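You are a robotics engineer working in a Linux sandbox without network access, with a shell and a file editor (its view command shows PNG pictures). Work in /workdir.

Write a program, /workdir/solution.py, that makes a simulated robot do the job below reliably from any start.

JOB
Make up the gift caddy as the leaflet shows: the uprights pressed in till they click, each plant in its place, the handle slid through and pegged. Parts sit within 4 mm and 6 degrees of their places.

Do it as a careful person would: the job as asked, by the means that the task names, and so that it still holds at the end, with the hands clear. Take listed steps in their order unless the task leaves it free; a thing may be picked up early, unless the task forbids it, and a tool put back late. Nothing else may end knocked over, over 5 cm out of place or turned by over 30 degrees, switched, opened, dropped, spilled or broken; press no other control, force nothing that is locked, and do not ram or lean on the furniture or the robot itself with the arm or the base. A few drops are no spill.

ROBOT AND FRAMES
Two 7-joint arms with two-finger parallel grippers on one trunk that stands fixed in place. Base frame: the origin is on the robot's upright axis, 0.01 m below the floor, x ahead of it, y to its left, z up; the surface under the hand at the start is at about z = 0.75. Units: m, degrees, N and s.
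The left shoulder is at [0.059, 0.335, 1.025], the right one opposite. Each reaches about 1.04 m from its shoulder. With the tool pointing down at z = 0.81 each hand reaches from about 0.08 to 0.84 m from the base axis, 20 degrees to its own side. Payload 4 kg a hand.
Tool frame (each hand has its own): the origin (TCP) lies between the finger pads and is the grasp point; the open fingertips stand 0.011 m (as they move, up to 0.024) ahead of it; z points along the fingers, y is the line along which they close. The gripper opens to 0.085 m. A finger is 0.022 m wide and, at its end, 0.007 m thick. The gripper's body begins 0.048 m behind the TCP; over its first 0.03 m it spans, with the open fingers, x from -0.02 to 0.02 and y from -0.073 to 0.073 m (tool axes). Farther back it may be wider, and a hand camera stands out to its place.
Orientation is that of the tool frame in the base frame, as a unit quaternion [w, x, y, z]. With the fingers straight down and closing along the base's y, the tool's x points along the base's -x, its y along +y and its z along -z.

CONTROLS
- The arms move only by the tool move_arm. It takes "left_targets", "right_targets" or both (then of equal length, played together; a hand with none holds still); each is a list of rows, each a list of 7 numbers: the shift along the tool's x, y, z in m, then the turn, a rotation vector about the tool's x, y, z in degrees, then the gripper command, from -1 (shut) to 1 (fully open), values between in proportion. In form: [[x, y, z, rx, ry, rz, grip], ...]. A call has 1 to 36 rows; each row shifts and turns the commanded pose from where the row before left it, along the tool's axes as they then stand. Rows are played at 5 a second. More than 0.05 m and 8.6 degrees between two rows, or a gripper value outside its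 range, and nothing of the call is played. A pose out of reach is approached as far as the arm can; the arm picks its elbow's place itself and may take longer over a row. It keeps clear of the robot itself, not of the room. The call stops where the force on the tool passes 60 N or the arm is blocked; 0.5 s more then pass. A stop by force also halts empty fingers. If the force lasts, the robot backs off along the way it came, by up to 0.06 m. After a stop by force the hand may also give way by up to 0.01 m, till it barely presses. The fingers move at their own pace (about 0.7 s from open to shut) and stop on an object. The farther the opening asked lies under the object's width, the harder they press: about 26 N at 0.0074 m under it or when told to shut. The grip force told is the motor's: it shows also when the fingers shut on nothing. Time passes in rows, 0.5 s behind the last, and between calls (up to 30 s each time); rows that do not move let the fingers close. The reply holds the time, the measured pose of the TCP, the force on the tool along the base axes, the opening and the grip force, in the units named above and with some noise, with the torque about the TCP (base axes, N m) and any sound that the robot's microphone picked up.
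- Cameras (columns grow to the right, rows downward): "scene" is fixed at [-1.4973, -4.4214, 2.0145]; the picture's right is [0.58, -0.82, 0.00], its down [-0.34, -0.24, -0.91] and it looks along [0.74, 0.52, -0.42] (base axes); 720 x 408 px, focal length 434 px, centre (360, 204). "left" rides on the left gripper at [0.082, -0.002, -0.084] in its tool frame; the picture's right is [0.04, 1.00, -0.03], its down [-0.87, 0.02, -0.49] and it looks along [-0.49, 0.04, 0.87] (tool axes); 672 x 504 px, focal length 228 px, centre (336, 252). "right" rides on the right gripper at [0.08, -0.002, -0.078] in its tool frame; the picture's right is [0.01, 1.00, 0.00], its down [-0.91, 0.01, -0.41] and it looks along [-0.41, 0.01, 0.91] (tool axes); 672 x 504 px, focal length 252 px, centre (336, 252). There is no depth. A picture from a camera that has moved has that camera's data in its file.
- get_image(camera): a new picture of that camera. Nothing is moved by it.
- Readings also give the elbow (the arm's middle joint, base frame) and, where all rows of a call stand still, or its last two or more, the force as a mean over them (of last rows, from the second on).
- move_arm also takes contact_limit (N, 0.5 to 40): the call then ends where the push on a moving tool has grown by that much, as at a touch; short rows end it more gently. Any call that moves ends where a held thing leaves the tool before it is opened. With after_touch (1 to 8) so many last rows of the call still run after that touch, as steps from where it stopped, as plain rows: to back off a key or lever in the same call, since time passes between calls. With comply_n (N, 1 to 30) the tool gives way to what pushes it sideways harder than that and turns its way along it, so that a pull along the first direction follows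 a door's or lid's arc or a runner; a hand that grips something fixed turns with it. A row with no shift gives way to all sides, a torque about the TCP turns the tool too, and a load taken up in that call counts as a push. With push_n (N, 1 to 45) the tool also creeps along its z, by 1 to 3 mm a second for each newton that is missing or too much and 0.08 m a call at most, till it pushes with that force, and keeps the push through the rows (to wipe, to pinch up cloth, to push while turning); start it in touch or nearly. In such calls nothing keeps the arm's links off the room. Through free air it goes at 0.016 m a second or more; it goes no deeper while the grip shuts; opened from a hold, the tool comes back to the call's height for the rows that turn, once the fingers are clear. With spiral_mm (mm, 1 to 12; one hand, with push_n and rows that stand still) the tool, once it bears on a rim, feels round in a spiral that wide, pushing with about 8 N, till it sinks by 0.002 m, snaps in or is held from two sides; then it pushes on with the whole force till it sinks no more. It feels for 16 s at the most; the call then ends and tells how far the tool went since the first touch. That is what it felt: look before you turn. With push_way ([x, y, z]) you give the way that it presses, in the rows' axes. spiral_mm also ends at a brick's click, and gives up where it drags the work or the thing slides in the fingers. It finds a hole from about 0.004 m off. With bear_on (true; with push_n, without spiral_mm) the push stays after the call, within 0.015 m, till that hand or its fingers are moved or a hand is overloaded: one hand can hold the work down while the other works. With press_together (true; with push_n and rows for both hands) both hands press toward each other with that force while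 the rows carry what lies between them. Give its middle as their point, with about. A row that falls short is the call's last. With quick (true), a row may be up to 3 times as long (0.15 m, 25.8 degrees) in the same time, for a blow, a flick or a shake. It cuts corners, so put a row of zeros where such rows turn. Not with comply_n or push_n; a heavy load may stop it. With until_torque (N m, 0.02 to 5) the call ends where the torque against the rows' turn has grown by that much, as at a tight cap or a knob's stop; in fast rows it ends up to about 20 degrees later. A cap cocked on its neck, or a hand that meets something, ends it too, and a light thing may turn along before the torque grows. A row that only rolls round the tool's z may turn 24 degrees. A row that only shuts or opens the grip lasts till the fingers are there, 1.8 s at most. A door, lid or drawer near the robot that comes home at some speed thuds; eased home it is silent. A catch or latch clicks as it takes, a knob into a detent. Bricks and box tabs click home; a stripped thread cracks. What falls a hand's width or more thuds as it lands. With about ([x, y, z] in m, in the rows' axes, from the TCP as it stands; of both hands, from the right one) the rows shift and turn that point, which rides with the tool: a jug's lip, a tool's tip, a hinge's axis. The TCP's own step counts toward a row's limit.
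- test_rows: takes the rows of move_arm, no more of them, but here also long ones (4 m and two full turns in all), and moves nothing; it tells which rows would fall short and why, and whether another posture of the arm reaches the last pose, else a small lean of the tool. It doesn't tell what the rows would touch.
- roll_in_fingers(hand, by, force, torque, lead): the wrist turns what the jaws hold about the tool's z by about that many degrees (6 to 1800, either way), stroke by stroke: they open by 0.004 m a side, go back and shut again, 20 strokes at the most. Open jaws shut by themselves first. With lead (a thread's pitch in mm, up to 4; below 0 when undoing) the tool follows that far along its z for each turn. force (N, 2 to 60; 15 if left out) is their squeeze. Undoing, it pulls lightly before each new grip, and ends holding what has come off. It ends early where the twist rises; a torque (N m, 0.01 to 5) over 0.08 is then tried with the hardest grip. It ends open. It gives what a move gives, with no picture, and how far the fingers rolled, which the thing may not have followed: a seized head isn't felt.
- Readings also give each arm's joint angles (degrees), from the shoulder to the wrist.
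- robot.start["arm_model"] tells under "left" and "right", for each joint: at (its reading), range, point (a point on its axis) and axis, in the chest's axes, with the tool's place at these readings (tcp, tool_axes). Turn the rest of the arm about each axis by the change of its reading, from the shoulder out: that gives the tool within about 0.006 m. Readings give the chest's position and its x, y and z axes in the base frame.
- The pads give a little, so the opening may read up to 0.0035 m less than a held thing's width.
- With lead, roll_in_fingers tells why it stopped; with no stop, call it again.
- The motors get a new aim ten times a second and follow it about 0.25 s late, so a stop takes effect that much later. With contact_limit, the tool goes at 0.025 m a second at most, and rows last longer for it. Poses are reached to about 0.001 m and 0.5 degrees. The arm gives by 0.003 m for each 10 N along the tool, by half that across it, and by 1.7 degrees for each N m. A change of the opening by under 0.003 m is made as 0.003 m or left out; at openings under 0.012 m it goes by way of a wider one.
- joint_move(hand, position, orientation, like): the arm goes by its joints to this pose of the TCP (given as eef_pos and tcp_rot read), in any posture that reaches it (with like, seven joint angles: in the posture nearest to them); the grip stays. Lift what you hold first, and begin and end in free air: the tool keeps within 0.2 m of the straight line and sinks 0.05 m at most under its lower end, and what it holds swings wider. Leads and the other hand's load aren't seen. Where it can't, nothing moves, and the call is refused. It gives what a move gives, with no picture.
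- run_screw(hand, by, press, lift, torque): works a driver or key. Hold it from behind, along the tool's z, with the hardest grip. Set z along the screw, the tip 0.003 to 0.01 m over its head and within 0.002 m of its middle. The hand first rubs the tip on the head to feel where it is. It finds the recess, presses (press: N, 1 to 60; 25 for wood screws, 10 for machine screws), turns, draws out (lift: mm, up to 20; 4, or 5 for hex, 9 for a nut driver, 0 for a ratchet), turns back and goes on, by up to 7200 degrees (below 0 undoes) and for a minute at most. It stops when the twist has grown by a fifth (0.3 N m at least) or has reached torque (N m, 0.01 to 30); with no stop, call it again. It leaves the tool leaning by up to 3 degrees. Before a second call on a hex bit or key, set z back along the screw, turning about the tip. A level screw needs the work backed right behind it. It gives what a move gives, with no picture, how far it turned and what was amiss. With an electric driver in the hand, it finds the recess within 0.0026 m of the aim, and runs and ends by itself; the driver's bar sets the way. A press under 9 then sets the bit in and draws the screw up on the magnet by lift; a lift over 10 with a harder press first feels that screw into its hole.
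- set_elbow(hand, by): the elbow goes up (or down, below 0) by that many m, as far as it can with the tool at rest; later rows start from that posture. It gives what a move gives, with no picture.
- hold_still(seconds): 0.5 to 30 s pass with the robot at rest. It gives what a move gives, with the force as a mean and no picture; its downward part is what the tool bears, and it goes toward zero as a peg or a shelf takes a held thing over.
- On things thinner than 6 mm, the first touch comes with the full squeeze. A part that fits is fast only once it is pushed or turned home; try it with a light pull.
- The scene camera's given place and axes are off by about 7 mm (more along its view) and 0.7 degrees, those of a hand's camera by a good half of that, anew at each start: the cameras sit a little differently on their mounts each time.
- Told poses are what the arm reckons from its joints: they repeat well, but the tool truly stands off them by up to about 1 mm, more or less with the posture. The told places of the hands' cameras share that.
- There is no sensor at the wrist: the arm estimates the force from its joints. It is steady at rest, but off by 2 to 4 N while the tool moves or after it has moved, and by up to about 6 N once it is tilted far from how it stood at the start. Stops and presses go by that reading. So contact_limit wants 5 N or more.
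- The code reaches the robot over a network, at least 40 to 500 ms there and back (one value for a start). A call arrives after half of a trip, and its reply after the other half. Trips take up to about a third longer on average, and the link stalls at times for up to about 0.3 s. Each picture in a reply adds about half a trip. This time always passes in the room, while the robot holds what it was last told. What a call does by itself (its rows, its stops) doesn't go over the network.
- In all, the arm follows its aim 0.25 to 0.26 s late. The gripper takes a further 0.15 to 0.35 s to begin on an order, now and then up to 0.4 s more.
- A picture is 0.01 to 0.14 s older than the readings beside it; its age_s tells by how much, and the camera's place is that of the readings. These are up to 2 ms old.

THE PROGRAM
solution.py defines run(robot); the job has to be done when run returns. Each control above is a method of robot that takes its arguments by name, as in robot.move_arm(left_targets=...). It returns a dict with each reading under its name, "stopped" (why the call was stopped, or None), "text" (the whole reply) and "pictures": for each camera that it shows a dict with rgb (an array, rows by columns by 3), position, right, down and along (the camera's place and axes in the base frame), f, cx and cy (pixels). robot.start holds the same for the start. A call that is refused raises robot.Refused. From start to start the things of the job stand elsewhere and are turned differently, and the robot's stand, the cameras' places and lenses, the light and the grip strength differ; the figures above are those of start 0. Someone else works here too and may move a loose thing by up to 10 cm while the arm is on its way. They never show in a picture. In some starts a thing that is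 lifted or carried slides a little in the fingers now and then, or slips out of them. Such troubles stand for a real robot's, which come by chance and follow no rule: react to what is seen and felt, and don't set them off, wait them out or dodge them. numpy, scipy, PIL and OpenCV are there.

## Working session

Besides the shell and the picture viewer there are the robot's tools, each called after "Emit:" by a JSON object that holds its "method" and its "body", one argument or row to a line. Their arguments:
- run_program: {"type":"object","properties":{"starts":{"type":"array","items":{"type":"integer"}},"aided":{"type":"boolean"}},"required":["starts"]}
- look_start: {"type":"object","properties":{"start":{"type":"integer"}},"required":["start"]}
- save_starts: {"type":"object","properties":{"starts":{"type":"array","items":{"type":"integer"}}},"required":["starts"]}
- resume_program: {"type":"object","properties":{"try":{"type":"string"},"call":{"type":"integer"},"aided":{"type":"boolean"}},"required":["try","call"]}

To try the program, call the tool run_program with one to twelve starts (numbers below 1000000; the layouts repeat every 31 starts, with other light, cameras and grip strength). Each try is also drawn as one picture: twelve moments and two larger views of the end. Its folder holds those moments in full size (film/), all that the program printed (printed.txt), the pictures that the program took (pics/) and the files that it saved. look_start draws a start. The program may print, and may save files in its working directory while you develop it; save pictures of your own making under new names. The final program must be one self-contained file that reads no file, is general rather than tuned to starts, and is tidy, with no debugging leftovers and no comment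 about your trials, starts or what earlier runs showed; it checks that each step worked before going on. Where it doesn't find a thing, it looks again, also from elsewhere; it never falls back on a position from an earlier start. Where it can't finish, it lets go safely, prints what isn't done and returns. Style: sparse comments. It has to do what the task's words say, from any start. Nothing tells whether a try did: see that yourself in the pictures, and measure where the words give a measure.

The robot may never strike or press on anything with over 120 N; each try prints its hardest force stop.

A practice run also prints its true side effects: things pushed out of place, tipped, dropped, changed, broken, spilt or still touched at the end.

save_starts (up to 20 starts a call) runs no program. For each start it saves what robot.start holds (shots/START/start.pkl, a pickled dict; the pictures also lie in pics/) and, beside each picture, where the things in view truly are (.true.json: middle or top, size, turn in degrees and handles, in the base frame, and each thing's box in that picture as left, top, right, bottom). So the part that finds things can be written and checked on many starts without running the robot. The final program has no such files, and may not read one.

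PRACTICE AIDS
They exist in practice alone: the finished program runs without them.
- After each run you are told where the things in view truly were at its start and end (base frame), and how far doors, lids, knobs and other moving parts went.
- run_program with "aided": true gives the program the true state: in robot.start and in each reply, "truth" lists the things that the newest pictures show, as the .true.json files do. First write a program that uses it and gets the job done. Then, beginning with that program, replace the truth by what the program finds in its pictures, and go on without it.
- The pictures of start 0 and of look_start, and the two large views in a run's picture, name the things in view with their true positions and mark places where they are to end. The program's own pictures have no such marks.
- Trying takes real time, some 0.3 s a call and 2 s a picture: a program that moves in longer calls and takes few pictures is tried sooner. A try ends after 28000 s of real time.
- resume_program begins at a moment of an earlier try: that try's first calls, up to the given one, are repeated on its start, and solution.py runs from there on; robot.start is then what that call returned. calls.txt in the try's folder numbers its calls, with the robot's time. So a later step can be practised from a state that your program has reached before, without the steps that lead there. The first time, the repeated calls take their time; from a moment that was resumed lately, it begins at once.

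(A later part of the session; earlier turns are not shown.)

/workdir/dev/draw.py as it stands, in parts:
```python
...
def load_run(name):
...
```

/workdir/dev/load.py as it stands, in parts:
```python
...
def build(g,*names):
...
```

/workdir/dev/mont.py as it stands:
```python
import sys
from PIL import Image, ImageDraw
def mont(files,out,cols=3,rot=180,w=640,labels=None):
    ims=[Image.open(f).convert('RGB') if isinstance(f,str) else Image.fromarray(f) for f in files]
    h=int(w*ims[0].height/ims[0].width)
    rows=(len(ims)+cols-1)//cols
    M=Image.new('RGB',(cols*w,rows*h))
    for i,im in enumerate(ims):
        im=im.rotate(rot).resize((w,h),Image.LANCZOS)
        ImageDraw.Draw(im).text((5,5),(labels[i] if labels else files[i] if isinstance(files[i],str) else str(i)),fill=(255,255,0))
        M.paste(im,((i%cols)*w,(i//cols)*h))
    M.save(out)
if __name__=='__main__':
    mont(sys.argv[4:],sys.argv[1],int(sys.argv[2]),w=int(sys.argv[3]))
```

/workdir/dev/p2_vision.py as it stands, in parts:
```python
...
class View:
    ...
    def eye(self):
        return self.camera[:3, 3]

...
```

```bash
cd /workdir/dev; cat p2b_parts.py
```

```text
# ---------------------------------------------------------------- the kit's shapes, at their nominal size

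def edge(p, q, m, n, crease, step):
    """Samples of an edge: point, tangent, both faces' normals, and whether it shows even as a mere crease."""
    count, span = max(int(dist(p, q) / step) + 1, min(int(dist(p, q) / step * 2.5), 8)), np.subtract(q, p)
    return [np.r_[p + span * t, unit(span), m, n, crease] for t in (np.arange(count) + 0.5) / count]


def loft(ring_a, ring_b, ends=(True, True), sides=True, creases=False, step=0.005):
    """The edges between two polygons. Seen from ring_b's side they run anticlockwise round a body, clockwise round a hole."""
    a, b = np.array(ring_a, float), np.array(ring_b, float)
    axis, walls = unit(b.mean(0) - a.mean(0)), unit(np.cross(np.roll(a, -1, 0) - a, b - a))
    rows = []
    for i in range(len(a)):
        rows += edge(a[i - 1], a[i], walls[i - 1], -axis, False, step) * ends[0]
        rows += edge(b[i - 1], b[i], walls[i - 1], axis, creases, step) * ends[1]
        rows += edge(a[i], b[i], walls[i - 1], walls[i], False, step) * sides
    return np.array(rows)


def oblong(a, b, centre=(0, 0)):
    return np.array([(-a, -b), (a, -b), (a, b), (-a, b)]) + centre


def circle(radius, centre=(0, 0), count=24):
    t = np.arange(count) * 2 * np.pi / count
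    return np.c_[np.cos(t), np.sin(t)] * radius * (1 + 3.3 / count ** 2) + centre


def prism(polygon, low, high, axis=2, **options):
    rings = [np.roll(np.c_[polygon, np.full(len(polygon), v)], axis + 1, 1) for v in (low, high)]
    return loft(*rings, **options)


class Shape:
    """`cover` is what of the solid is surely opaque, `core` are points well inside it, `turns` leave it the same
    and `rests` are the ways to set it down."""

    def __init__(self, name, stuff, solid, outline, cover=None, core=(), turns=(np.eye(3),), grips=(), rests=(np.eye(4),)):
        self.name, self.stuff, self.solid, self.outline = name, stuff, solid, np.concatenate(outline)
        self.cover, self.core, self.rests = cover or solid, np.array(core), rests
        self.grips = sorted(grips, key=lambda grip: grip.cost)
        self.turns, self.round = np.array([frame(R=R) for R in turns]), len(turns) > 4
        corners = solid.balls()[0] if len(solid.radius) else np.zeros((1, 3))
        self.middle, self.size = (corners.max(0) + corners.min(0)) / 2, np.ptp(corners, axis=0)


class Grip:
    """The pads close along `across` on `spot`, and their tips reach `past` it. The tool leans about that line."""

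    def __init__(self, spot, across, towards, lean, width, past, cost=0.0):
        self.spot, self.lean, self.width, self.past = np.array(spot), lean, width, past
        self.axes = turn(across, lean) @ np.c_[np.cross(across, towards), across, towards]
        self.cost = cost + abs(lean) / 60

    def pose(self, scale):
        """The tool in the thing's frame."""
        return frame(self.spot * scale + (self.past - fingertip(self.width * scale)) * self.axes[:, 2], self.axes)


def shallow(spot, across, towards, lean, width, depth, cost):
    """A grip on something flat: the fingertips' leading corners go `depth` past the spot."""
    x = turn(across, lean) @ np.cross(across, towards)
    aside = 0.011 * (x * np.sign(x @ towards) if abs(lean) > 40 else abs(x @ towards) * np.array(towards))
    return Grip(np.add(spot, np.multiply(depth, towards)) - aside, across, towards, lean, width, 0.0, cost)


def bar_grips(*spots):
    return [shallow((x, 0, 0), s * across, towards, lean, width, depth, cost) for x in spots
            for across, towards, width, depth, cost in ((Y, -Z, 0.016, 0.007, 0.0), (Z, Y, 0.02, 0.0055, 1.0))
            for s in (1, -1) for lean in leans(0, 12, 24, 36)]


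def leans(*sizes):
    return sorted({s * size for size in sizes for s in (1, -1)})


def spins(count):
    return [turn(Z, k * 360 / count) for k in range(count)]


CADDY_TOP, POT_FLOOR, SLOT_X, SLOT_FLOOR = 0.040, 0.006, 0.1133, 0.0055
POT_X, POT_Y = 0.068, 0.044
UPRIGHT_TOP, WINDOW_Z, IN_HOLDER = 0.188, 0.160, 0.004
BAR_END, BAR_HOLE = 0.154, 0.133
PIN, PEG_TOP = 0.0267, 0.0432
WALLS = dict(ends=(False, False), step=0.0018)
RIM = dict(ends=(False, True), sides=False, creases=True)

CADDY = Shape(
    "caddy", "green", box((-0.128, -0.082, 0), (0.128, 0.082, CADDY_TOP)),
    [prism(oblong(0.128, 0.082), 0, CADDY_TOP, ends=(False, True), creases=True, step=0.007)]
    + [prism(circle(0.02635, (x, y))[::-1], 0, CADDY_TOP, step=0.01, **RIM) for x in (-POT_X, 0, POT_X) for y in (-POT_Y, POT_Y)]
    + [prism(oblong(0.0063, 0.0285, (x, 0))[::-1], 0, CADDY_TOP, **RIM) for x in (-SLOT_X, SLOT_X)],
    core=list(itertools.product((-0.12, -0.1, -0.034, 0.034, 0.1, 0.12), (-0.074, 0.074), (0.037,))), turns=spins(2))
UPRIGHT = Shape(
    "upright", "wood", box((-0.006, -0.028, 0), (0.006, 0.028, 0.171)) + box((-0.006, -0.019, 0.171), (0.006, 0.019, UPRIGHT_TOP)),
    [prism([(-0.028, 0), (0.028, 0), (0.028, 0.171), (0.014, UPRIGHT_TOP), (-0.014, UPRIGHT_TOP), (-0.028, 0.171)],
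           -0.006, 0.006, 0, step=0.004),
     prism(oblong(0.0085, 0.0105, (0, WINDOW_Z))[::-1], -0.006, 0.006, 0, sides=False, step=0.003)],
    union([box((-0.006, -0.028, 0), (0.006, 0.028, 0.1495)), box((-0.006, -0.014, 0.1705), (0.006, 0.014, UPRIGHT_TOP))]
          + [box((-0.006, s * 0.0085, 0.1495), (0.006, s * 0.028, 0.171)) for s in (1, -1)]),
    list(itertools.product((0,), (-0.018, 0.018), np.arange(0.05, 0.18, 0.02))), spins(2),
    [Grip((0, 0, 0.168), X, -Z, lean, 0.012, 0.024) for lean in leans(0, 12, 24, 36, 50)]
    + [Grip((0, 0, 0.156), Y, -Z, lean, 0.056, 0.016, 0.4) for lean in leans(0, 12, 24, 36)]
    + [shallow((0, 0, 0.15), s * Y, X, s * lean, 0.056, 0.004, 0.5) for s in (1, -1) for lean in (25, 41, 53, 65)]
    + [shallow((0, 0, z), s * Y, X, lean, 0.056, 0.004, 1.5) for z in (0.06, 0.094, 0.13) for s in (1, -1) for lean in leans(0, 25)],
    [frame(), frame((0.094, 0, 0.006), turn(Y, -90))])
BAR = Shape(
    "handle", "wood", box((-BAR_END, -0.008, -0.01), (BAR_END, 0.008, 0.01)),
    [prism(oblong(0.008, 0.01), -BAR_END, BAR_END, 0, step=0.004)]
    + [prism(circle(0.00355, (x, 0), 12)[::-s], -s * 0.01, s * 0.01, **RIM) for x in (-BAR_HOLE, BAR_HOLE) for s in (1, -1)],
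    None, np.outer(np.linspace(-0.145, 0.145, 16), X), spins(2) + [turn(X, 180), turn(Y, 180)],
    bar_grips(-0.141), [frame(0.01 * Z), frame(0.008 * Z, turn(X, 90))])
PEG = Shape(
    "peg", "red", drum(0.008, PIN, PEG_TOP) + drum(0.0028, 0, PIN),
    [prism(circle(0.008), PIN + 0.001, PEG_TOP - 0.001, **WALLS), prism(circle(0.0028), 0.0015, PIN, **WALLS),
     prism(circle(0.0076), PIN + 0.0004, PEG_TOP - 0.0004, sides=False),
     prism(circle(0.0023, count=16), 0.0004, PIN, ends=(True, False), sides=False)],
    drum(0.0072, PIN + 0.0005, PEG_TOP - 0.0005) + drum(0.002, 0.001, PIN), np.c_[circle(0.003, count=4), np.full(4, 0.035)], spins(24),
    [shallow((x, 0, 0.035), Y, -Z, lean, 0.016, 0.0045, abs(x) * 50) for x in (-0.003, 0, 0.003) for lean in leans(0, 12, 24, 35, 45, 58)]
    + [shallow((0, 0, 0.036), s * Y, X, s * lean, 0.016, 0.005, 0.5 if lean > 40 else 2.0)
       for s in (1, -1) for lean in (-25, 0, 25, 45, 58, 70)],
    [frame(), frame((0.02, 0, 0.008), turn(Y, -90))])
POT = loft(np.c_[circle(0.02025), np.zeros(24)], np.c_[circle(0.027), np.full(24, 0.052)], ends=(True, False), step=0.004)
POT_RINGS = np.array([(x, y, z) for z, r, n in ((0.002, 0.014, 8), (0.052, 0.021, 16), (0.1, 0.004, 4)) for x, y in circle(r, count=n)])
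WHITE, PURPLE, RED = PLANTS = [
    Shape(name, "plant", drum(0.023, 0, 0.03) + drum(0.028, 0.03, top - 0.015) + drum(0.023, 0.1, top), [POT], drum(0.027, 0.055, top - 0.01),
          [(x, y, z) for z, r in ((0.048, 0.017), (0.06, 0.012), (0.08, 0.006)) for x, y in circle(r, count=6)], spins(24),
          [Grip((0, 0, top - 0.04), Y, -Z, lean, 0.053, 0.02) for lean in leans(0, 12, 24, 36, 50)]
          + [Grip((0, 0, z), Y, -Z, lean, 0.053, 0.014, 0.5) for z in (0.044, 0.075) for lean in leans(65, 80, 110)]
          + [Grip((0, 0, 0.044), Y, -Z, lean, 0.053, 0.009, 0.5) for lean in leans(135)],
          [frame(), frame((0.06, 0, 0.0201), turn(Y, -83))])
    for name, top in (("white heather", 0.1335), ("purple heather", 0.139), ("red cyclamen", 0.1175))]
PADS = Shape("pads", "plant", NOTHING, [
    edge(np.multiply(p, (1, s, 1)), np.multiply(q, (1, s, 1)), np.multiply(m, (1, s, 1)), X, True, 0.0015)
    for s in (1, -1) for p, q, m in [((0.011, 0.0440, -0.025), (0.011, 0.0440, 0.004), Y),
                                     ((0.011, 0.04925, -0.025), (0.011, 0.04925, -0.004), -Y),
                                     ((0.011, 0.0452, -0.0268), (0.011, 0.0482, -0.0268), Z),
                                     ((-0.011, 0.0426, -0.02), (-0.011, 0.0426, 0.005), -Y),
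                                     ((-0.006, 0.0426, 0.0104), (0.006, 0.0426, 0.0104), Z)]])
LEAN = turn(Y, 29.5)
SHEET = prism(oblong(0.21, 0.146, (0, 0.146)), 0, 0.002, 0, step=0.01)
SHEET[:, :12] = (SHEET[:, :12].reshape(-1, 3) @ LEAN.T).reshape(-1, 12)
LEAFLET = Shape("leaflet", "paper", box((0, -0.213, -0.004), (0.006, 0.213, 0.298)).at(frame(R=LEAN)), [SHEET], NOTHING)


class Thing:
    def __init__(self, shape, pose, scale=1.0):
        self.shape, self.pose, self.scale = shape, pose, scale

    @property
    def middle(self):
        return self.point(*self.shape.middle)

    @property
    def solid(self):
        return self.shape.solid.at(self.pose, self.scale)

    def near(self, point, radius):
        """The same thing with only that part of its outline."""
        shape = copy(self.shape)
        shape.outline = shape.outline[np.linalg.norm(carry(self.pose, shape.outline[:, :3] * self.scale) - point, axis=1) < radius]
        return Thing(shape, self.pose, self.scale)

    def point(self, *local):
        return carry(self.pose, np.multiply(local, self.scale))

    def like(self, pose):
        """That one of its like sides whose axes are nearest to the pose's."""
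        sides = self.pose @ self.shape.turns
        return sides[(sides[:, :3, :3] * pose[:3, :3]).sum((1, 2)).argmax()]


# ---------------------------------------------------------------- finding things

def hull(views, stuff, points, cover=NOTHING):
    """Near 1 where the views agree on that stuff and none looks through to the bench."""
    flat = np.reshape(points, (-1, 3))
    yes, seen, solid = np.zeros(len(flat)), np.full(len(flat), 0.1), np.ones(len(flat))
    others = {"paper": ["bench"], "other": ["bench"], "bench": ["pale"], "wood": ["bench", "pale", "green"]}.get(stuff, ["bench", "pale"])
    for view in views:
        k = np.flatnonzero(solid > 0.05)
        pixels, masks = view.project(flat[k]), view.masks
        weight = sample(view.clear, pixels) * np.minimum(0.55 / np.linalg.norm(flat[k] - view.eye, axis=-1), 1) ** 2
        weight[weight > 0] *= ~cover.hides(view.eye, flat[k[weight > 0]], 0.004)
        behind = view.on_level(pixels, 0.74)[:, 0]
        weight *= behind < WALL if stuff == "wood" else 1  # the brick wall looks like wood
        solid[k] *= 1 - 0.6 * weight * sample(np.max([masks[o] for o in others], 0) * (1 - masks[stuff]), pixels)
        weight *= behind > 0.21 if stuff == "plant" else 1  # and the robot's stand is as dark as a pot
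        yes[k] += weight * sample(masks[stuff], pixels)
        seen[k] += weight
    return (solid * np.minimum(1.3 * yes / seen, 1)).astype(np.float32).reshape(np.shape(points)[:-1])


def search(views, stuff, solid, levels, table, yaws=(0,), count=1, apart=0.03, area=BENCH, cover=NOTHING, step=0.003):
    """Slides a solid over the bench; returns the best places as (score, pose)."""
    if count < 1:
        return []
    radius = (np.abs(solid.centre[:, :2]).sum(1) + np.linalg.norm(solid.half, axis=1) + solid.radius).max() + 0.02
    radius = np.ceil(radius / step) * step
    slices = [hull(views, stuff, ground(*area, step, table + z), cover) for z in levels]
    best, best_yaw = np.full(slices[0].shape, -1.0), np.zeros(slices[0].shape)
    for yaw in yaws:
        score = 0
        for z, seen in zip(levels, slices):
            d = solid.at(frame(R=turn(Z, yaw))).distance(ground((-radius,) * 2, (radius + step / 2,) * 2, step, z))
            inside, outside = d < 0.001, (d > 0.005) & (d < 0.015)
            score = score + cv2.filter2D(seen, -1, (inside / inside.sum() - outside / outside.sum()).astype(np.float32),
                                         borderType=cv2.BORDER_CONSTANT) / len(levels)
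        best_yaw[score > best], best = yaw, np.maximum(best, score)
    grid, found = ground(*area, step, table), []
    for _ in range(count):
        k = np.unravel_index(best.argmax(), best.shape)
        found.append((float(best[k]), frame(grid[k], turn(Z, best_yaw[k]))))
        best[np.linalg.norm(grid - grid[k], axis=-1) < apart] = -1
    return found


def tumble(views, shape, scale, blob, obstacles, cover, rng):
    """Turns and shifts a shape till it fills a blob of its stuff; returns the best poses as (score, pose)."""
    step, reach = (0.002 if shape is PEG else 0.004), shape.size * scale / 2 + 0.016
    low = blob.min(0) - 0.02
    grid = np.stack(np.meshgrid(*map(np.arange, low, blob.max(0) + 0.02, [step] * 3), indexing="ij"), -1)
    seen = np.where(obstacles.distance(grid) < 0, -0.5, hull(views, shape.stuff, grid, cover))
    cloud = rng.uniform(-reach, reach, (20000, 3))
    depth = shape.solid.at(frame(-shape.middle * scale), scale).distance(cloud)
    inside, stations = cloud[depth < 0], np.linspace(-0.5, 0.5, 100)[:, None] * shape.size.max() * scale
    probes = np.r_[inside[np.abs(inside[:, reach.argmax()] - stations).argmin(1)], cloud[(depth > 1.5 * step) & (depth < 4 * step)][:100]]

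    def rate(at, R):
        cells = (probes @ R.as_matrix().swapaxes(1, 2) + at[:, None] - low) / step
        filled = ndimage.map_coordinates(seen, np.moveaxis(cells, -1, 0), order=1)
        return filled[:, :100].mean(1) - filled[:, 100:].clip(0).mean(1)

    at, R = rng.choice(blob, 6000), Rotation.from_quat(rng.normal(size=(6000, 4)))
    best = np.argsort(-rate(at, R))[:16]
    for size in np.geomspace(1, 0.1, 24):
        parents, jolt = np.repeat(best, 60), size * rng.uniform(0, 1, (960, 1)) * (np.arange(960)[:, None] % 60 > 0)
        at = at[parents] + R[parents].apply(rng.normal(size=(960, 3)) * jolt * reach / 4)
        R = R[parents] * Rotation.from_rotvec(rng.normal(size=(960, 3)) * jolt * reach / reach.max() * 0.6)
        scores = rate(at, R)
        best = scores.reshape(16, 60).argmax(1) + np.arange(0, 960, 60)
    return [(scores[k], frame(at[k], R[k].as_matrix()) @ frame(-shape.middle * scale)) for k in best[np.argsort(-scores[best])[:4]]]


class Edges:
    """Where a view shows a thing's edges, searched within `reach` pixels of where they should be."""

    def __init__(self, view, thing, reach, cover=NOTHING):
        outline, T = thing.shape.outline, thing.pose
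        points = carry(T, outline[:, :3] * thing.scale)
        tangent, m, n = (outline[:, k:k + 3] @ T[:3, :3].T for k in (3, 6, 9))
        sight = unit(view.eye - points)
        facing = np.stack([(m * sight).sum(1), (n * sight).sum(1)])
        keep = np.flatnonzero((facing.max(0) > 0) & ((facing.min(0) < 0) | (outline[:, 12] > 0))
                              & (np.abs((tangent * sight).sum(1)) < 0.97) & view.framed(view.project(points)))
        if thing.shape is not PADS:
            doubtful = keep[sample(view.clear, view.project(points[keep])) < 0.9]
            keep = np.setdiff1d(keep, doubtful[view.blind.hides(view.eye, points[doubtful], 0.0012)])
        outward = unit(m + n)[keep]
        keep = keep[~(cover + thing.shape.cover.at(T, thing.scale)).hides(view.eye, points[keep] + 0.0005 * outward)]
        pixels = view.project(points[keep])
        along = unit(view.project(points[keep] + 0.001 * tangent[keep]) - pixels)
        normal = along[:, ::-1] * (1, -1)
        body = np.where(outline[keep, 12:] > 0, m[keep], (m + n)[keep])
        normal *= np.sign((normal * (view.project(points[keep] + 0.0003 * body) - pixels)).sum(1, keepdims=True) + 1e-9)

        offsets = np.arange(-reach - 3, reach + 3.1, 0.5)
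        spots = pixels[:, None] + offsets[:, None] * normal[:, None]
        strip = np.mean([sample(view.smooth, spots + t * along[:, None]) for t in (-1, 0, 1)], 0)
        slope = np.linalg.norm(strip[:, 6:-4] - strip[:, 4:-6], axis=-1)
        slope = np.pad(slope, ((0, 0), (5, 5)))
        like = sample(view.masks[thing.shape.stuff], spots)
        inner, outer = np.roll(like, 5, 1), np.roll(like, -6, 1)
        peak = (slope >= np.roll(slope, 1, 1)) & (slope >= np.roll(slope, -1, 1)) & (np.abs(offsets) <= reach)
        score = peak * np.sqrt(slope) * (0.1 + inner) * (1.3 - outer) * np.exp(-(offsets / reach) ** 2)
        k, rows = score.argmax(1).clip(1, len(offsets) - 2), np.arange(len(keep))
        before, at, after = (slope[rows, k + d] for d in (-1, 0, 1))
        shift = offsets[k] + np.clip(0.25 * (after - before) / np.maximum(2 * at - before - after, 1e-6), -0.5, 0.5)
        good = (score[rows, k] > 0) & (at > 2.5) & view.framed(pixels + shift[:, None] * normal, 4)
        self.view, self.expected = view, len(keep)
        self.local, self.normal = outline[keep[good], :3], normal[good]
        self.target = ((pixels * normal).sum(1) + shift)[good]
        self.weight = np.minimum(at / 10, 1)[good] ** 0.5 * (0.4 + 0.6 * inner[rows, k][good])

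    def misses(self, pose, scale):
        return (self.view.project(carry(pose, self.local * scale)) * self.normal).sum(1) - self.target


def nudge(x):
    """A frame from a shift in mm and a turn in degrees."""
    return frame(np.multiply(x[:3], 0.001), turn(x[3:6], 1))


def solve(residuals, play, spread, start):
    """Robust least squares; `play` is how far each unknown may plausibly be from zero."""
    play = np.array(play, float) + 1e-9
    x = start / play
    for _ in range(5):
        r = residuals(x * play)
        J = np.stack([(residuals((x + 0.01 * e) * play) - r) / 0.01 for e in np.eye(len(x))], 1)
        w = 0.25 / (spread ** 2 + r ** 2)
        H = J.T @ (J * w[:, None]) + np.eye(len(x))
        x = x - np.linalg.solve(H, J.T @ (w * r) + x)
    return x * play


ON_BENCH = (20, 20, 0.2, 0.05, 0.05, 10)


def fit(views, thing, play=ON_BENCH, reaches=(8, 4, 2), cover=NOTHING, axes=None, stretch=0.0):
    """Moves the thing onto its edges in the views. Returns the share of its outline that was found there."""
    first, scale = thing.pose, thing.scale
    axes = frame(first[:3, 3]) if axes is None else axes

    def pose(x):
        return axes @ nudge(x) @ inv(axes) @ first

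    x = np.zeros(7)
    for reach in reaches:
        edges = [Edges(view, thing, reach, cover) for view in views]
        if sum(len(e.local) for e in edges) < 8:
            return 0.0
        x = solve(lambda x: np.concatenate([e.misses(pose(x), scale + x[6]) * e.weight for e in edges]), [*play, stretch], reach / 6, x)
        thing.pose, thing.scale = pose(x), scale + x[6]
    return agreement(edges, thing)


def agreement(edges, thing):
    return sum((np.abs(e.misses(thing.pose, thing.scale)) < 0.8).sum() for e in edges) / max(sum(e.expected for e in edges), 8)


def fit_bar(views, bar, cover, point):
    """Fits the threaded handle, which may have slid lengthwise, by its end nearest to a point."""
    side = np.sign((point - bar.middle) @ bar.pose[:3, 0])
    hole, tries = bar.point(side * BAR_HOLE, 0, 0.01), []
    for slide in leans(0, 0.003, 0.006, 0.009, 0.012, 0.015, 0.018):
        end = bar.near(hole, 0.05)
        end.pose = end.pose @ frame(slide * X)
        fit(views, end, (3, 1, 1, 0.2, 0.1, 0.1), (5, 3, 2), cover, frame(hole, bar.pose[:3, :3]))
        end.shape.outline = end.shape.outline[np.abs(end.shape.outline[:, 3]) < 0.99]
        tries.append((agreement([Edges(view, end, 3, cover) for view in views], end) - abs(slide) * 5, end.pose))
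    quality, bar.pose = max(tries, key=lambda pair: pair[0])
    return quality


def in_sight(views, thing, cover):
    """Whether enough of the thing's outline should show to go by."""
    return sum(Edges(view, thing, 2, cover).expected for view in views) > (20 if thing.shape is PEG else 45)


def register(view, thing, cover):
    """Takes out what is left of a view's error near a thing whose place is known."""
    seen = copy(thing)
    middle = carry(thing.pose, thing.shape.outline[:, :3].mean(0) * thing.scale)
    if fit([view], seen, (1.2, 1.2, 1.2, 0.1, 0.1, 0.1), (4, 2), cover, frame(middle)) > 0.4:
        view.told = thing.pose @ inv(seen.pose) @ view.told


def find_mount(views):
    """Shifts a camera till the open fingers are where it sees them."""
    view, ticks = views[0], np.arange(-0.015, 0.0151, 0.001)
    grey = cv2.GaussianBlur(np.median([v.smooth.mean(-1) for v in views], 0), (0, 0), 1.2)
    shifts = np.array(list(itertools.product(ticks[5:-5], ticks[5:-5], ticks)))
    contrast = 0
    for side in (1, -1):
        points = carry(view.tool, PADS.outline[:, :3] + side * 0.001 * PADS.outline[:, 6:9])
        contrast += side * np.log(sample(grey, view.project(points - (shifts @ view.camera[:3, :3].T)[:, None])) + 4).sum(1)
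    view.lens.correction = view.lens.correction @ frame(shifts[contrast.argmax()])


def settle(views, things, table, reaches):
    """Adjusts the cameras' mounts, the kit's size and the things on the bench together; returns the bench's height."""
    lenses = list(dict.fromkeys(v.lens for v in views))
    mounts, poses, scale = [lens.correction for lens in lenses], [t.pose for t in things], things[0].scale

    def apply(x):
        moves = x[2:].reshape(-1, 6)
        for lens, mount, move in zip(lenses, mounts, moves):
            lens.correction = mount @ nudge(move)
        for thing, pose, move in zip(things, poses, moves[len(lenses):]):
            thing.scale = scale + x[1]
            at = np.r_[pose[:2, 3], table + x[0] / 1000 + (pose[2, 3] - table) * thing.scale / scale]
            thing.pose = frame(at) @ nudge(move) @ frame(R=pose[:3, :3])

    def residuals(x):
        apply(x)
        return np.concatenate([e.misses(t.pose, t.scale) * e.weight for t, e in edges])

    play = [5, 0.03] + [3, 3, 3, 0.5, 0.5, 0.5] * len(lenses)
    play += [p for t in things for p in (5, 5, 0.1, *[1 if t.shape is UPRIGHT else 0.03] * 2, 3)]
    x = np.zeros(len(play))
    for reach in reaches:
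        edges = [(t, Edges(v, t, reach, union(o.solid for o in things if o is not t))) for t in things for v in views]
        edges += [(t, Edges(v, t, min(reach, 4))) for v in views for t in [Thing(PADS, v.tool)]]
        edges = [(t, e) for t, e in edges if len(e.local)]
        x = solve(residuals, play, reach / 6, x)
        apply(x)
    return table + x[0] / 1000
```

```bash
cd /workdir/dev; cat debug.py t_all.py two.sh build.sh t_lie2.py; cat load.py fake.py
```

```text
import pickle, time, traceback
_T0 = time.time()
_log = open("log.txt", "w", buffering=1)
_D = dict(rig=None, job=None, n=0, views=[], truth={})
_NAME = {'upright':'handle upright','handle':'handle bar','peg':'handle peg','caddy':'plant caddy','white heather':'mini heather','purple heather':'mini heather','red cyclamen':'mini cyclamen'}
def _f(w):
    if isinstance(w, np.ndarray): return '[' + ' '.join('%.1f' % v for v in w.ravel()) + ']'
    if isinstance(w, (float, np.floating)): return '%.4g' % w
    if isinstance(w, Errand): return '%s %s %s w%.0f lean %d short %.0f worth %.1f' % (w.arm.name, w.thing.shape.name, _f(w.thing.pose[:2, 3] * 1000), w.grip.width * 1000, w.grip.lean, w.short * 1000, w.worth)
    if isinstance(w, Exception): return 'EXC ' + traceback.format_exc()
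    if isinstance(w, Seat): return 'seat ' + _f(w.at * 1000)
    return str(w)
def _err(th):
    P = th.solid.balls()[0]; L = th.shape.solid.balls()[0]; c = th.point(*(L.min(0) + L.max(0)) / 2)
    T = [t for t in _D['rig'].reply.get('truth') or [] if t['name'] == _NAME.get(th.shape.name) and 'centre' in t]
    if not T: return ''
    t = min(T, key=lambda t: dist(t['centre'], c))
    return 'err %s tilt %s' % (_f((c - t['centre']) * 1000), t.get('tilt'))
def note(*w):
    if isinstance(w[0], (bool, np.bool_)):
        if not w[0]: return
        w = w[1:]
    if len(w) == 4 and isinstance(w[1], Thing):
        th, b = w[1], w[3]
        w = (w[0], th.shape.name, 'q%.2f' % w[2], 'd', (th.pose - b)[:3, 3] * 1000, rotvec(th.pose[:3, :3] @ b[:3, :3].T), _err(th))
    print('%d %.0f' % (_D['n'], _D['rig'].reply['time_s']), *map(_f, w), file=_log)
_call = Rig.call
def _c(self, control, **a):
    _D['rig'] = self; _D['n'] += 1
    if _D['n'] > 1200 or time.time() - _T0 > 2700: raise KeyboardInterrupt
    r = _call(self, control, **a)
    if (r.get('stopped') and 'as much as was asked' not in r['stopped']) or r.get('heard'): note(' *', control, str(r.get('stopped'))[:90], r.get('heard'), [(round(x.width*1000,1), x.squeeze) for x in self.arms.values() if x.width<0.08])
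    return r
Rig.call = _c
_snap = Arm.snap
def _s(self):
    v = _snap(self); job = _D['job']; S = job.scene
    things = [(t.shape.name, t.pose, t.scale) for t in ([S.caddy, S.leaflet, *S.loose] if S.caddy else []) if t]
    _D['views'].append(dict(n=_D['n'], hand=self.name, png=cv2.imencode('.png', v.rgb)[1], f=v.f, centre=v.centre + 0.5, told=v.told, tool=v.tool, blind=list(vars(v.blind).values()),
        lens=(self.lens.correction, self.lens.cast), things=things, seats=[(s.part and s.part.pose, s.done) for s in S.seats], table=S.table, scale=S.scale, truth=self.rig.reply.get('truth'),
        held={a.name: S.things.index(a.held) for a in job.arms if a.held and a.held in S.things}, clutter=list(vars(S.clutter).values()), lenses={a.name:(a.lens.correction,a.lens.cast) for a in job.arms}, pose=self.pose, width=self.width))
    return v
Arm.snap = _s
_init = Job.__init__
def _i(self, robot):
    _D['job'] = self; _init(self, robot); _D['rig'] = self.rig
Job.__init__ = _i
_must = Trouble.__init__
def _t(self, *a):
    _must(self, *a); note('TROUBLE', *a)
Trouble.__init__ = _t
_run = run
def run(robot):
    t0 = time.process_time()
    try: _run(robot)
    except BaseException: traceback.print_exc(file=_log); print(traceback.format_exc()[-300:])
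    note('END cpu', time.process_time() - t0, ''.join('0?1'[bool(s.part)+bool(s.done)] for s in _D['job'].scene.seats))
    pickle.dump(_D['views'], open('views.pkl', 'wb'))

_watch = Job.watch
def _w(self, arm, probes, *a):
    v = _watch(self, arm, probes, *a); note('watch', arm.name, (v.eye - probes.mean(0)) * 1000); return v
Job.watch = _w

_adv = Job.advance
def _a(self):
    pickle.dump(_D['views'], open('views.pkl', 'wb')) if _D['n'] % 7 == 0 else None
    _adv(self)
Job.advance = _a
TIME_LIMIT, STALLS = 2300, 5
#Arm.grip = _g
from load import *
import glob,re,time
build(globals(),'p1_geom','p2_vision','p2b_parts','p3_arm','p4_scene','draw')
Q=[]
def note(*w):
    if w[0] is True and w[1]=='found': Q.append((w[2][0],w[3].round(1)))
NAME={'upright':'handle upright','handle':'handle bar','peg':'handle peg','caddy':'plant caddy','white heather':'mini heather','purple heather':'mini heather','red cyclamen':'mini cyclamen'}
mode=sys.argv[2]
for f in sorted(sum((glob.glob('/workdir/runs/%s*/log.txt'%a) for a in sys.argv[3:]),[]))[int(sys.argv[1])::2]:
    run=f.split('/')[3]; L=open(f).read().splitlines()
    ns=sorted({int(l.split()[0]) for l in L if ' stray ' in l})[:3] if mode=='stray' else [0]
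    if not ns: continue
    R=load_run(run); K=sorted(R)
    for n in ns:
        i=K.index(n) if n else 12; V=[R[k] for k in K[i-12:i+1]]; S=V[-1].scene; t0=time.time(); Q.clear()
        if not n:
            Ls={h:Lens() for h in HANDS}
            for v in V: v.lens=Ls[v.d['hand']]
        TR=[t for v in V for t in v.d['truth'] if 'centre' in t]
        try: S.read(V)
        except Trouble as e: print(run,n,e); continue
        E=[(min([dist(u['centre'],t.middle) for u in TR if u['name']==NAME[t.shape.name]]+[9])*1000,t) for t in S.things]
        H=[u for u in TR if u['name']=='parts holder']
        print(run,n,'missing',S.wanted(UPRIGHT,BAR,PEG,*PLANTS),'kinds',[S.wanted(p) for p in PLANTS],'worst %.0f'%max(e for e,t in E),[(t.shape.name[:3],round(e)) for e,t in E if t.pose[2,2]<.95 and t.shape is not BAR],*[(k,q[0] if n else q[:7]) for k,q in (Q[-1:] if n else [x for x in Q if x[0]!='w'])],'clutter',len(S.clutter.radius),[round(float(S.clutter.distance(np.array(h['centre'])))*1000) for h in H[:1]],'t%.0f'%(time.time()-t0),flush=True)
        for v in V: [v.__dict__.pop(k,0) for k in ('masks','smooth','clear')]
    del R
#!/bin/bash
export OMP_NUM_THREADS=1 OPENBLAS_NUM_THREADS=1
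cd /workdir/dev; s=$1; shift; python $s 0 "$@" > /tmp/a0 2>&1 & python $s 1 "$@" > /tmp/a1 2>&1; wait; cat /tmp/a0 /tmp/a1 | sed 's/np.float64//g; s/array//g'
#!/bin/bash
cd /workdir/dev
cat p1_geom.py p2_vision.py p2b_parts.py p3_arm.py p4_scene.py p5_plan.py p6_job.py "$@" > ../solution.py
python -c "import ast;ast.parse(open('../solution.py').read())" && wc -l ../solution.py
from load import *
build(globals(),'p1_geom','p2_vision','p2b_parts','p3_arm','p4_scene','p5_plan','p6_job','draw','fake')
R=load_run('033_start38'); n=min(k for k in R if k>525); S=R[n].scene; J=Job(FakeRobot()); J.scene=S; del R
th=next(t for t in S.loose if t.shape is WHITE); ob=S.obstacles(th)+STAND; rng=np.random.default_rng(1)
print(BENCH,WIDE,WALL)
sets={'old':[g for g in WHITE.grips if abs(g.lean)>45],
 '138':[Grip((0,0,0.044),Y,-Z,l,0.053,0.014) for l in leans(138)],
 '138s':[Grip((0,0,0.044),Y,-Z,l,0.053,0.008) for l in leans(138)],
 '45':[Grip((0,0,0.06),Y,-Z,l,0.053,0.014) for l in leans(45)],
 '30':[Grip((0,0,0.09),Y,-Z,l,0.053,0.014) for l in leans(30)]}
rows=[]
while len(rows)<150:
    th.pose=frame((rng.uniform(.38,1.02),rng.uniform(-.72,.5),S.table),turn(Z,rng.uniform(0,360)))@frame(WHITE.rests[1][:3,3],WHITE.rests[1][:3,:3])
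    P,r=th.solid.balls()
    if ((solid_of(S.things,th)+S.clutter+S.leaflet.solid).distance(P)-r).min()<0.003: continue
    E=Errand(S,th); w=[max(E.picks(a,g,ob)[2].max(initial=-np.inf) for a in J.arms for g in G) for G in sets.values()]
    rows.append(w)
    if w[0]==-np.inf: print((th.middle[:2]*1000).round(),round(heading(th.pose[:3,2])),np.round(w,1))
import pickle,sys,time,os
def src(*names):
    return '\n'.join(open(f'/workdir/dev/{n}.py').read() for n in names)
def build(g,*names):
    code=src(*names); open('/tmp/built_%d.py'%os.getpid(),'w').write(code)
    exec(compile(code,'/tmp/built_%d.py'%os.getpid(),'exec'),g)
    g['np'].set_printoptions(precision=4,suppress=True,linewidth=200)
    def load(k,calibrated=True):
        np=g['np']; d=pickle.load(open(f'/workdir/data/{k}.pkl','rb'))
        corr={h:np.eye(4) for h in ('left','right')}; z=None
        if calibrated: corr,z=pickle.load(open(f'/workdir/data/cal{k}.pkl','rb'))
        L={h:g['Lens']() for h in corr}
        for h in corr: L[h].correction=corr[h]
        V=[g['View'](L[v['hand']],v['picture'],v['told'],v['tool'],g['Solid'](*v['blind'].values())) for v in d['views']]
        for v,w in zip(V,d['views']): v.hand=w['hand']
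        if calibrated: g['balance'](V,z)
        T={}
        for t in d['truth']:
            if 'size' in t and not any(np.linalg.norm(np.subtract(t['centre'],u['centre']))<0.005 for u in T.get(t['name'],[])): T.setdefault(t['name'],[]).append(t)
        return V,T,z
    g['load']=load
ALL=[31]+list(range(1,20))
class FakeRobot:
    class Refused(Exception): pass
    def __init__(s,k=1):
        s.start=pickle.load(open('/workdir/shots/1/start.pkl','rb')); s.chains={h:Chain(SIDE[h],np.array([.059,.333*SIDE[h],1.025])) for h in HANDS}; s.hops=0
    def state(s,h,q):
        T,e,_=s.chains[h].forward(q); x,y,z,w=Rotation.from_matrix(T[:3,:3]).as_quat()
        return {'stopped':None,h+'_eef_pos':T[:3,3],h+'_tcp_rot':[w,x,y,z],h+'_joint angles':q,h+'_elbow':e}
    def joint_move(s,hand,position,orientation,like): s.hops+=1; return s.state(hand,like)
```

```bash
cd /workdir/dev; time ./two.sh t_all.py first 041 033
```

```text
033_start34 0 missing 0 kinds [0, 0, 0] worst 1 [] ('p', ([8.3, 8.1, 8.1, 7.8, 7.7, 7.5])) ('r', ([8.5, 8.4])) clutter 1 [-14] t20
033_start38 0 missing 0 kinds [0, 0, 0] worst 2 [] ('p', ([8.8, 8.5, 8.3, 8.2, 7.9, 7.9])) ('r', ([8.4, 7.2])) clutter 1 [-13] t20
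033_start41 0 missing 0 kinds [0, 0, 0] worst 2 [] ('p', ([7.7, 7.4, 7.2, 6.8, 6.7, 6.6])) ('r', ([8.5, 8.4])) clutter 3 [-13] t21
033_start47 0 missing 0 kinds [0, 0, 0] worst 2 [] ('p', ([7.8, 7.5, 7.5, 7.5, 7.4, 7.2])) ('r', ([6.8, 6.7])) clutter 2 [-13] t20
033_start50 0 missing 0 kinds [0, 0, 0] worst 2 [] ('p', ([7.9, 7.6, 7.4, 7. , 6.7, 6. ])) ('r', ([6.4, 5.5])) clutter 1 [-12] t25
033_start66 0 missing 0 kinds [0, 0, 0] worst 2 [] ('p', ([7.5, 6.9, 6.8, 6.5, 6.5, 6.4])) ('r', ([7.4, 7.2])) clutter 2 [-13] t24
041_start41 0 missing 0 kinds [0, 0, 0] worst 2 [] ('p', ([7.5, 7.4, 7.3, 7.1, 6.9, 6.5])) ('r', ([8.6, 8.2])) clutter 2 [-13] t20
041_start45 0 missing 0 kinds [0, 0, 0] worst 1 [] ('p', ([8.3, 8.1, 7.9, 7.7, 7.6, 6.7])) ('r', ([6.9, 6.2])) clutter 1 [-13] t19
041_start65 0 missing 0 kinds [0, 0, 0] worst 2 [] ('p', ([7.3, 7. , 6.8, 6.8, 6.7, 6.4])) ('r', ([7.7, 7.1])) clutter 1 [-14] t21
041_start69 0 missing 0 kinds [0, 0, 0] worst 1 [] ('p', ([8. , 7.8, 7.7, 7.7, 6.7, 6.3])) ('r', ([7.8, 6.1])) clutter 1 [-13] t19
041_start71 0 missing 0 kinds [0, 0, 0] worst 2 [] ('p', ([8.2, 7.7, 7.7, 7.5, 7.4, 7.2])) ('r', ([7.2, 7. ])) clutter 2 [-14] t23
041_start78 0 missing 0 kinds [0, 0, 0] worst 2 [] ('p', ([9. , 8.7, 8.5, 8.3, 8.2, 7.8])) ('r', ([8.4, 7.7])) clutter 2 [-13] t19
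033_start37 0 missing 0 kinds [0, 0, 0] worst 2 [] ('p', ([7.8, 7.7, 7.3, 7.3, 7. , 7. ])) ('r', ([8.7, 8.6])) clutter 2 [-13] t22
033_start40 0 missing 0 kinds [0, 0, 0] worst 2 [] ('p', ([8.1, 7.6, 7.4, 7.3, 6.9, 6.1])) ('r', ([7.4, 7.3])) clutter 2 [-14] t21
033_start45 0 missing 0 kinds [0, 0, 0] worst 1 [] ('p', ([8.6, 8.5, 8.1, 7.8, 7.7, 7.5])) ('r', ([7.1, 6.4])) clutter 1 [-13] t20
033_start48 0 missing 0 kinds [0, 0, 0] worst 1 [] ('p', ([9. , 8.3, 7.8, 7.7, 7.5, 7.3])) ('r', ([7.8, 7.6])) clutter 2 [-12] t20
033_start64 0 missing 0 kinds [0, 0, 0] worst 2 [] ('p', ([9.1, 8.3, 8.2, 8. , 8. , 7.6])) ('r', ([8.5, 8.4])) clutter 2 [-13] t20
033_start67 0 missing 0 kinds [0, 0, 0] worst 2 [] ('p', ([8.5, 8.1, 7.8, 7.3, 7.3, 6.9])) ('r', ([8.2, 8.1])) clutter 2 [-14] t28
041_start44 0 missing 0 kinds [0, 0, 0] worst 3 [] ('p', ([7.4, 7.1, 6.8, 6.7, 6.5, 5.8])) ('r', ([7. , 5.6])) clutter 1 [-13] t20
041_start62 0 missing 0 kinds [0, 0, 0] worst 3 [] ('p', ([8.2, 8. , 6.7, 6.6, 6.4, 5.8])) ('r', ([7.2, 6.5])) clutter 2 [-13] t22
041_start68 0 missing 0 kinds [0, 0, 0] worst 2 [] ('p', ([7.9, 7.4, 7.4, 7.3, 7. , 7. ])) ('r', ([8.6, 8.1])) clutter 2 [-14] t20
041_start70 0 missing 0 kinds [0, 0, 0] worst 1 [] ('p', ([8.2, 8.1, 7.3, 7.1, 7.1, 6.7])) ('r', ([6.2, 6.2])) clutter 2 [-13] t19
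041_start74 0 missing 0 kinds [0, 0, 0] worst 3 [] ('p', ([7.4, 6.9, 6.8, 6.7, 6.6, 6.4])) ('r', ([7.3, 7.1])) clutter 2 [-13] t23
041_start79 0 missing 0 kinds [0, 0, 0] worst 2 [] ('p', ([8.5, 7.9, 7.7, 6.4, 6.3, 6.1])) ('r', ([6.7, 5.8])) clutter 2 [-12] t21
real	4m25.517s
user	8m36.848s
sys	0m5.522s
```

```bash
cd /workdir/dev; cat draw.py | head -60; cat show.py; grep -n "PLAN\|TROUBLE\|stray\|EXC\| \* " ../runs/041_start78/log.txt | tail -30
```

```text
def load_scene(k):
    d=pickle.load(open(f'/workdir/data/scene{k}.pkl','rb')); S=Scene(); S.table,S.scale=d['table'],d['scale']
    shapes={s.name:s for s in [CADDY,LEAFLET,UPRIGHT,BAR,PEG,*PLANTS]}
    th=[Thing(shapes[n],p,s) for n,p,s in d['things']]; S.caddy,S.leaflet,S.loose=th[0],th[1],th[2:]; S.clutter=Solid(*d['clutter']); S.bare=d['bare']; return S
def overlay(view,things,solid=None,zoom=1):
    im=cv2.resize(view.rgb,None,fx=zoom,fy=zoom,interpolation=cv2.INTER_CUBIC)
    def dot(P,c):
        for u,v in view.project(P):
            if view.framed(np.array([u,v])): cv2.circle(im,(int((u+.5)*zoom),int((v+.5)*zoom)),int(zoom>2)+int(zoom>5),c,-1)
    for t in things:
        o=t.shape.outline; P=carry(t.pose,o[:,:3]*t.scale); s=unit(view.eye-P)
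        f=np.stack([((o[:,k:k+3]@t.pose[:3,:3].T)*s).sum(1) for k in (6,9)])
        dot(P[(f.max(0)>0)&((f.min(0)<0)|(o[:,12]>0))],(0,255,255))
    if solid is not None and len(solid.radius): dot(solid.balls(0.004)[0],(255,255,0))
    return im
def load_run(name):
    D=pickle.load(open(f'/workdir/runs/{name}/views.pkl','rb')); shapes={s.name:s for s in [CADDY,LEAFLET,UPRIGHT,BAR,PEG,*PLANTS]}; out={}
    last={d['hand']:d['lens'] for d in D}
    for d in D:
        L=Lens(); L.correction,L.cast=last[d['hand']] if not d['things'] else d['lens']
        v=View(L,dict(rgb=cv2.imdecode(d['png'],1),f=d['f'],cx=d['centre'][0],cy=d['centre'][1]),d['told'],d['tool'],Solid(*d['blind'])); v.d=d
        S=Scene(); S.table,S.scale=d['table'],d['scale']
        if d['things']:
            th=[Thing(shapes[n],p,s) for n,p,s in d['things']]; S.caddy,S.leaflet,S.loose=th[0],th[1],th[2:]
        for s,(p,f) in zip(S.seats,d.get('seats',[])): s.part,s.done=(None if p is None else Thing(s.shape,p,S.scale)),f
        for s,f in zip(S.seats,d.get('filled',[])):
            if f: s.part,s.done=Thing(s.shape,S.place(s),S.scale),True
        if 'clutter' in d: S.clutter=Solid(*d['clutter'])
        v.scene=S; v.held=next((S.things[i+('filled' in d)] for i in d['held'].values()),None); out[d['n']]=v
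    return out
def crop(view,im,point,zoom,half=(110,82)):
    u,v=((view.project(point)+.5)*zoom).astype(int); h=np.multiply(half,zoom).astype(int)
    return np.pad(im,((2000,2000),(2000,2000),(0,0)))[v+2000-h[1]:v+2000+h[1],u+2000-h[0]:u+2000+h[0]]

def show_edges(view,thing,reach,cover,zoom,im=None):
    if im is None: im=cv2.resize(np.clip(view.rgb*1.5,0,255).astype(np.uint8),None,fx=zoom,fy=zoom,interpolation=cv2.INTER_CUBIC)
    e=Edges(view,thing,reach,cover); P=view.project(carry(thing.pose,e.local*thing.scale)); m=e.misses(thing.pose,thing.scale)
    for p,n,d in zip(P,e.normal,m):
        a,b=((p+.5)*zoom).astype(int),((p-n*d+.5)*zoom).astype(int)
        cv2.line(im,tuple(map(int,a)),tuple(map(int,b)),(255,255,0),1); cv2.circle(im,tuple(map(int,a)),2,(0,255,255),-1)
    return im
from load import *
from mont import mont
build(globals(),'p1_geom','p2_vision','p2b_parts','p3_arm','p4_scene','draw')
R=load_run(sys.argv[1]); ims=[]; N=[]
for a in sys.argv[2:]:
    n=int(a.rstrip('zpt')); n=min(R,key=lambda k:abs(k-n)); v=R[n]; S=v.scene; N.append(str(n))
    things=S.things if S.caddy and 'p' not in a else []
    zoom=3*a.count('z')
    if zoom: ims.append(crop(v,overlay(v,things,zoom=zoom),v.held.point(BAR_END*(v.held.shape is BAR),0,0) if v.held else carry(v.tool,(0,0,.03)),zoom,(330/zoom,246/zoom)))
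    else: ims.append(overlay(v,things))
mont(ims,'/tmp/m.png',min(3,len(ims)) if len(ims)!=4 else 2,w=660 if len(ims)<5 else 520,labels=N,rot=0)
5:45 92 PLAN right upright [589.6 -322.5] w12 lean 12 short 0 worth 6.2 seat [-113.3 0.0 5.5]
21:77 172  * move_arm stopped in row 6 (right hand): the force on the tool changed by as much as was asked; the  snap [(0.0, 28.8)]
25:80 176 PLAN right upright [563.5 -385.5] w12 lean 0 short 0 worth 6.8 seat [113.3 0.0 5.5]
41:112 223  * move_arm None snap [(0.0, 25.9)]
46:115 226 PLAN right white heather [487.1 -3.4] w53 lean 12 short 0 worth 6.4 seat [-68.0 44.0 6.0]
55:146 276 PLAN right red cyclamen [562.1 268.3] w53 lean 36 short 0 worth 5.6 seat [0.0 44.0 6.0]
64:178 326 PLAN right purple heather [618.4 92.3] w53 lean 12 short 0 worth 6.1 seat [68.0 44.0 6.0]
73:210 380 PLAN left purple heather [720.0 253.5] w53 lean -12 short 0 worth 6.5 seat [-68.0 -44.0 6.0]
82:243 436 PLAN right white heather [464.8 288.5] w53 lean -24 short 0 worth 6.1 seat [68.0 -44.0 6.0]
85:266 486  * joint_move stopped (right hand): the held thing left the tool; the commanded pose is now the measured None [(44.3, 0.1)]
86:267 487 TROUBLE the white heather slipped out of the fingers
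100:310 576 PLAN left red cyclamen [821.6 110.3] w53 lean 24 short 16 worth 4.1 seat [0.0 -44.0 6.0]
109:342 645 PLAN right handle [462.3 -216.6] w16 lean -12 short 0 worth 5.1 seat [0.0 0.0 165.5]
141:397 770 PLAN left peg [404.1 -433.5] w16 lean 35 short 0 worth 5.2 seat [-133.0 0.0 148.8]
146:411 808  * move_arm stopped in row 4 (left hand): the held thing left the tool; the commanded pose is now the  thud [(0.0, 22.5)]
147:412 809 TROUBLE the peg slipped out of the fingers
162:459 918 stray peg q1.00 d [0.0 0.0 0.0] [0.0 0.0 0.0] err [0.2 1.2 2.1] tilt 92
163:459 918 PLAN right peg [746.8 -284.5] w16 lean 45 short 0 worth 4.9 seat [-133.0 0.0 148.8]
187:497 1023 TROUBLE the peg: out of reach
191:517 1080 TROUBLE no way for the right hand
207:540 1134 TROUBLE the peg: out of reach
224:584 1262 stray peg q1.00 d [0.0 0.0 0.0] [0.0 0.0 0.0] err [0.0 1.3 1.8] tilt 92
225:584 1262 TROUBLE the peg: out of reach
242:630 1397 stray peg q1.00 d [0.0 0.0 0.0] [0.0 0.0 0.0] err [-0.1 1.2 2.1] tilt 92
243:630 1397 TROUBLE the peg: out of reach
260:676 1532 stray peg q1.00 d [0.0 0.0 0.0] [0.0 0.0 0.0] err [0.0 1.1 1.9] tilt 92
261:676 1532 TROUBLE the peg: out of reach
```

```bash
cd /workdir/dev; python show.py 041_start78 450p 453p 456p 459p; python - <<'E'
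from load import *
build(globals(),'p1_geom','p2_vision','p2b_parts','p3_arm','p4_scene','draw')
R=load_run('041_start78'); 
for n in sorted(R):
    if 415<n<460: print(n,R[n].d['hand'],R[n].eye.round(2))
seen={}
for n in R:
    if 415<n<460:
        for t in R[n].d['truth']:
            if 'centre' in t: seen[(t['name'],tuple(np.round(t['centre'],2)))]=t.get('size')
for k in seen: print(k[0],[float(x) for x in k[1]],seen[k])
E
```

```text
419 right [ 0.38 -0.22  1.13]
422 right [ 0.41 -0.07  1.14]
428 right [ 0.56 -0.04  1.16]
431 right [ 0.72 -0.25  1.2 ]
434 right [ 0.7  -0.55  1.19]
437 right [ 0.55 -0.66  1.17]
440 right [ 0.37 -0.59  1.15]
444 left [0.4  0.41 1.14]
447 left [0.55 0.52 1.17]
450 left [0.71 0.19 1.19]
453 left [ 0.53 -0.01  1.15]
456 left [ 0.4  -0.03  1.15]
459 left [0.34 0.1  1.12]
plant caddy [0.63, -0.14, 0.76] [0.268, 0.172, 0.042]
mini heather [0.6, -0.06, 0.82] [0.059, 0.057, 0.145]
mini cyclamen [0.59, -0.13, 0.8] [0.059, 0.057, 0.123]
mini heather [0.57, -0.2, 0.81] [0.059, 0.058, 0.14]
mini heather [0.69, -0.08, 0.81] [0.059, 0.058, 0.14]
mini cyclamen [0.68, -0.15, 0.8] [0.059, 0.057, 0.123]
mini heather [0.67, -0.22, 0.82] [0.059, 0.057, 0.145]
handle peg [0.68, -0.77, 0.74] [0.017, 0.017, 0.045]
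handle bar [0.63, -0.14, 0.91] [0.322, 0.017, 0.021]
handle upright [0.66, -0.02, 0.84] [0.013, 0.059, 0.197]
handle upright [0.61, -0.25, 0.84] [0.013, 0.059, 0.197]
parts holder [0.56, -0.4, 0.75] [0.209, 0.094, 0.027]
handle peg [0.75, -0.28, 0.76] [0.017, 0.017, 0.045]
leaflet [0.92, -0.2, 0.86] [0.39, 0.179, 0.246]
split slat [0.66, -0.82, 0.76] [0.222, 0.007, 0.045]
slat holder [0.66, -0.82, 0.74] [0.242, 0.046, 0.017]
baby pumpkin [0.56, 0.62, 0.75] [0.054, 0.055, 0.038]
baby pumpkin [0.71, 0.62, 0.76] [0.055, 0.056, 0.042]
```

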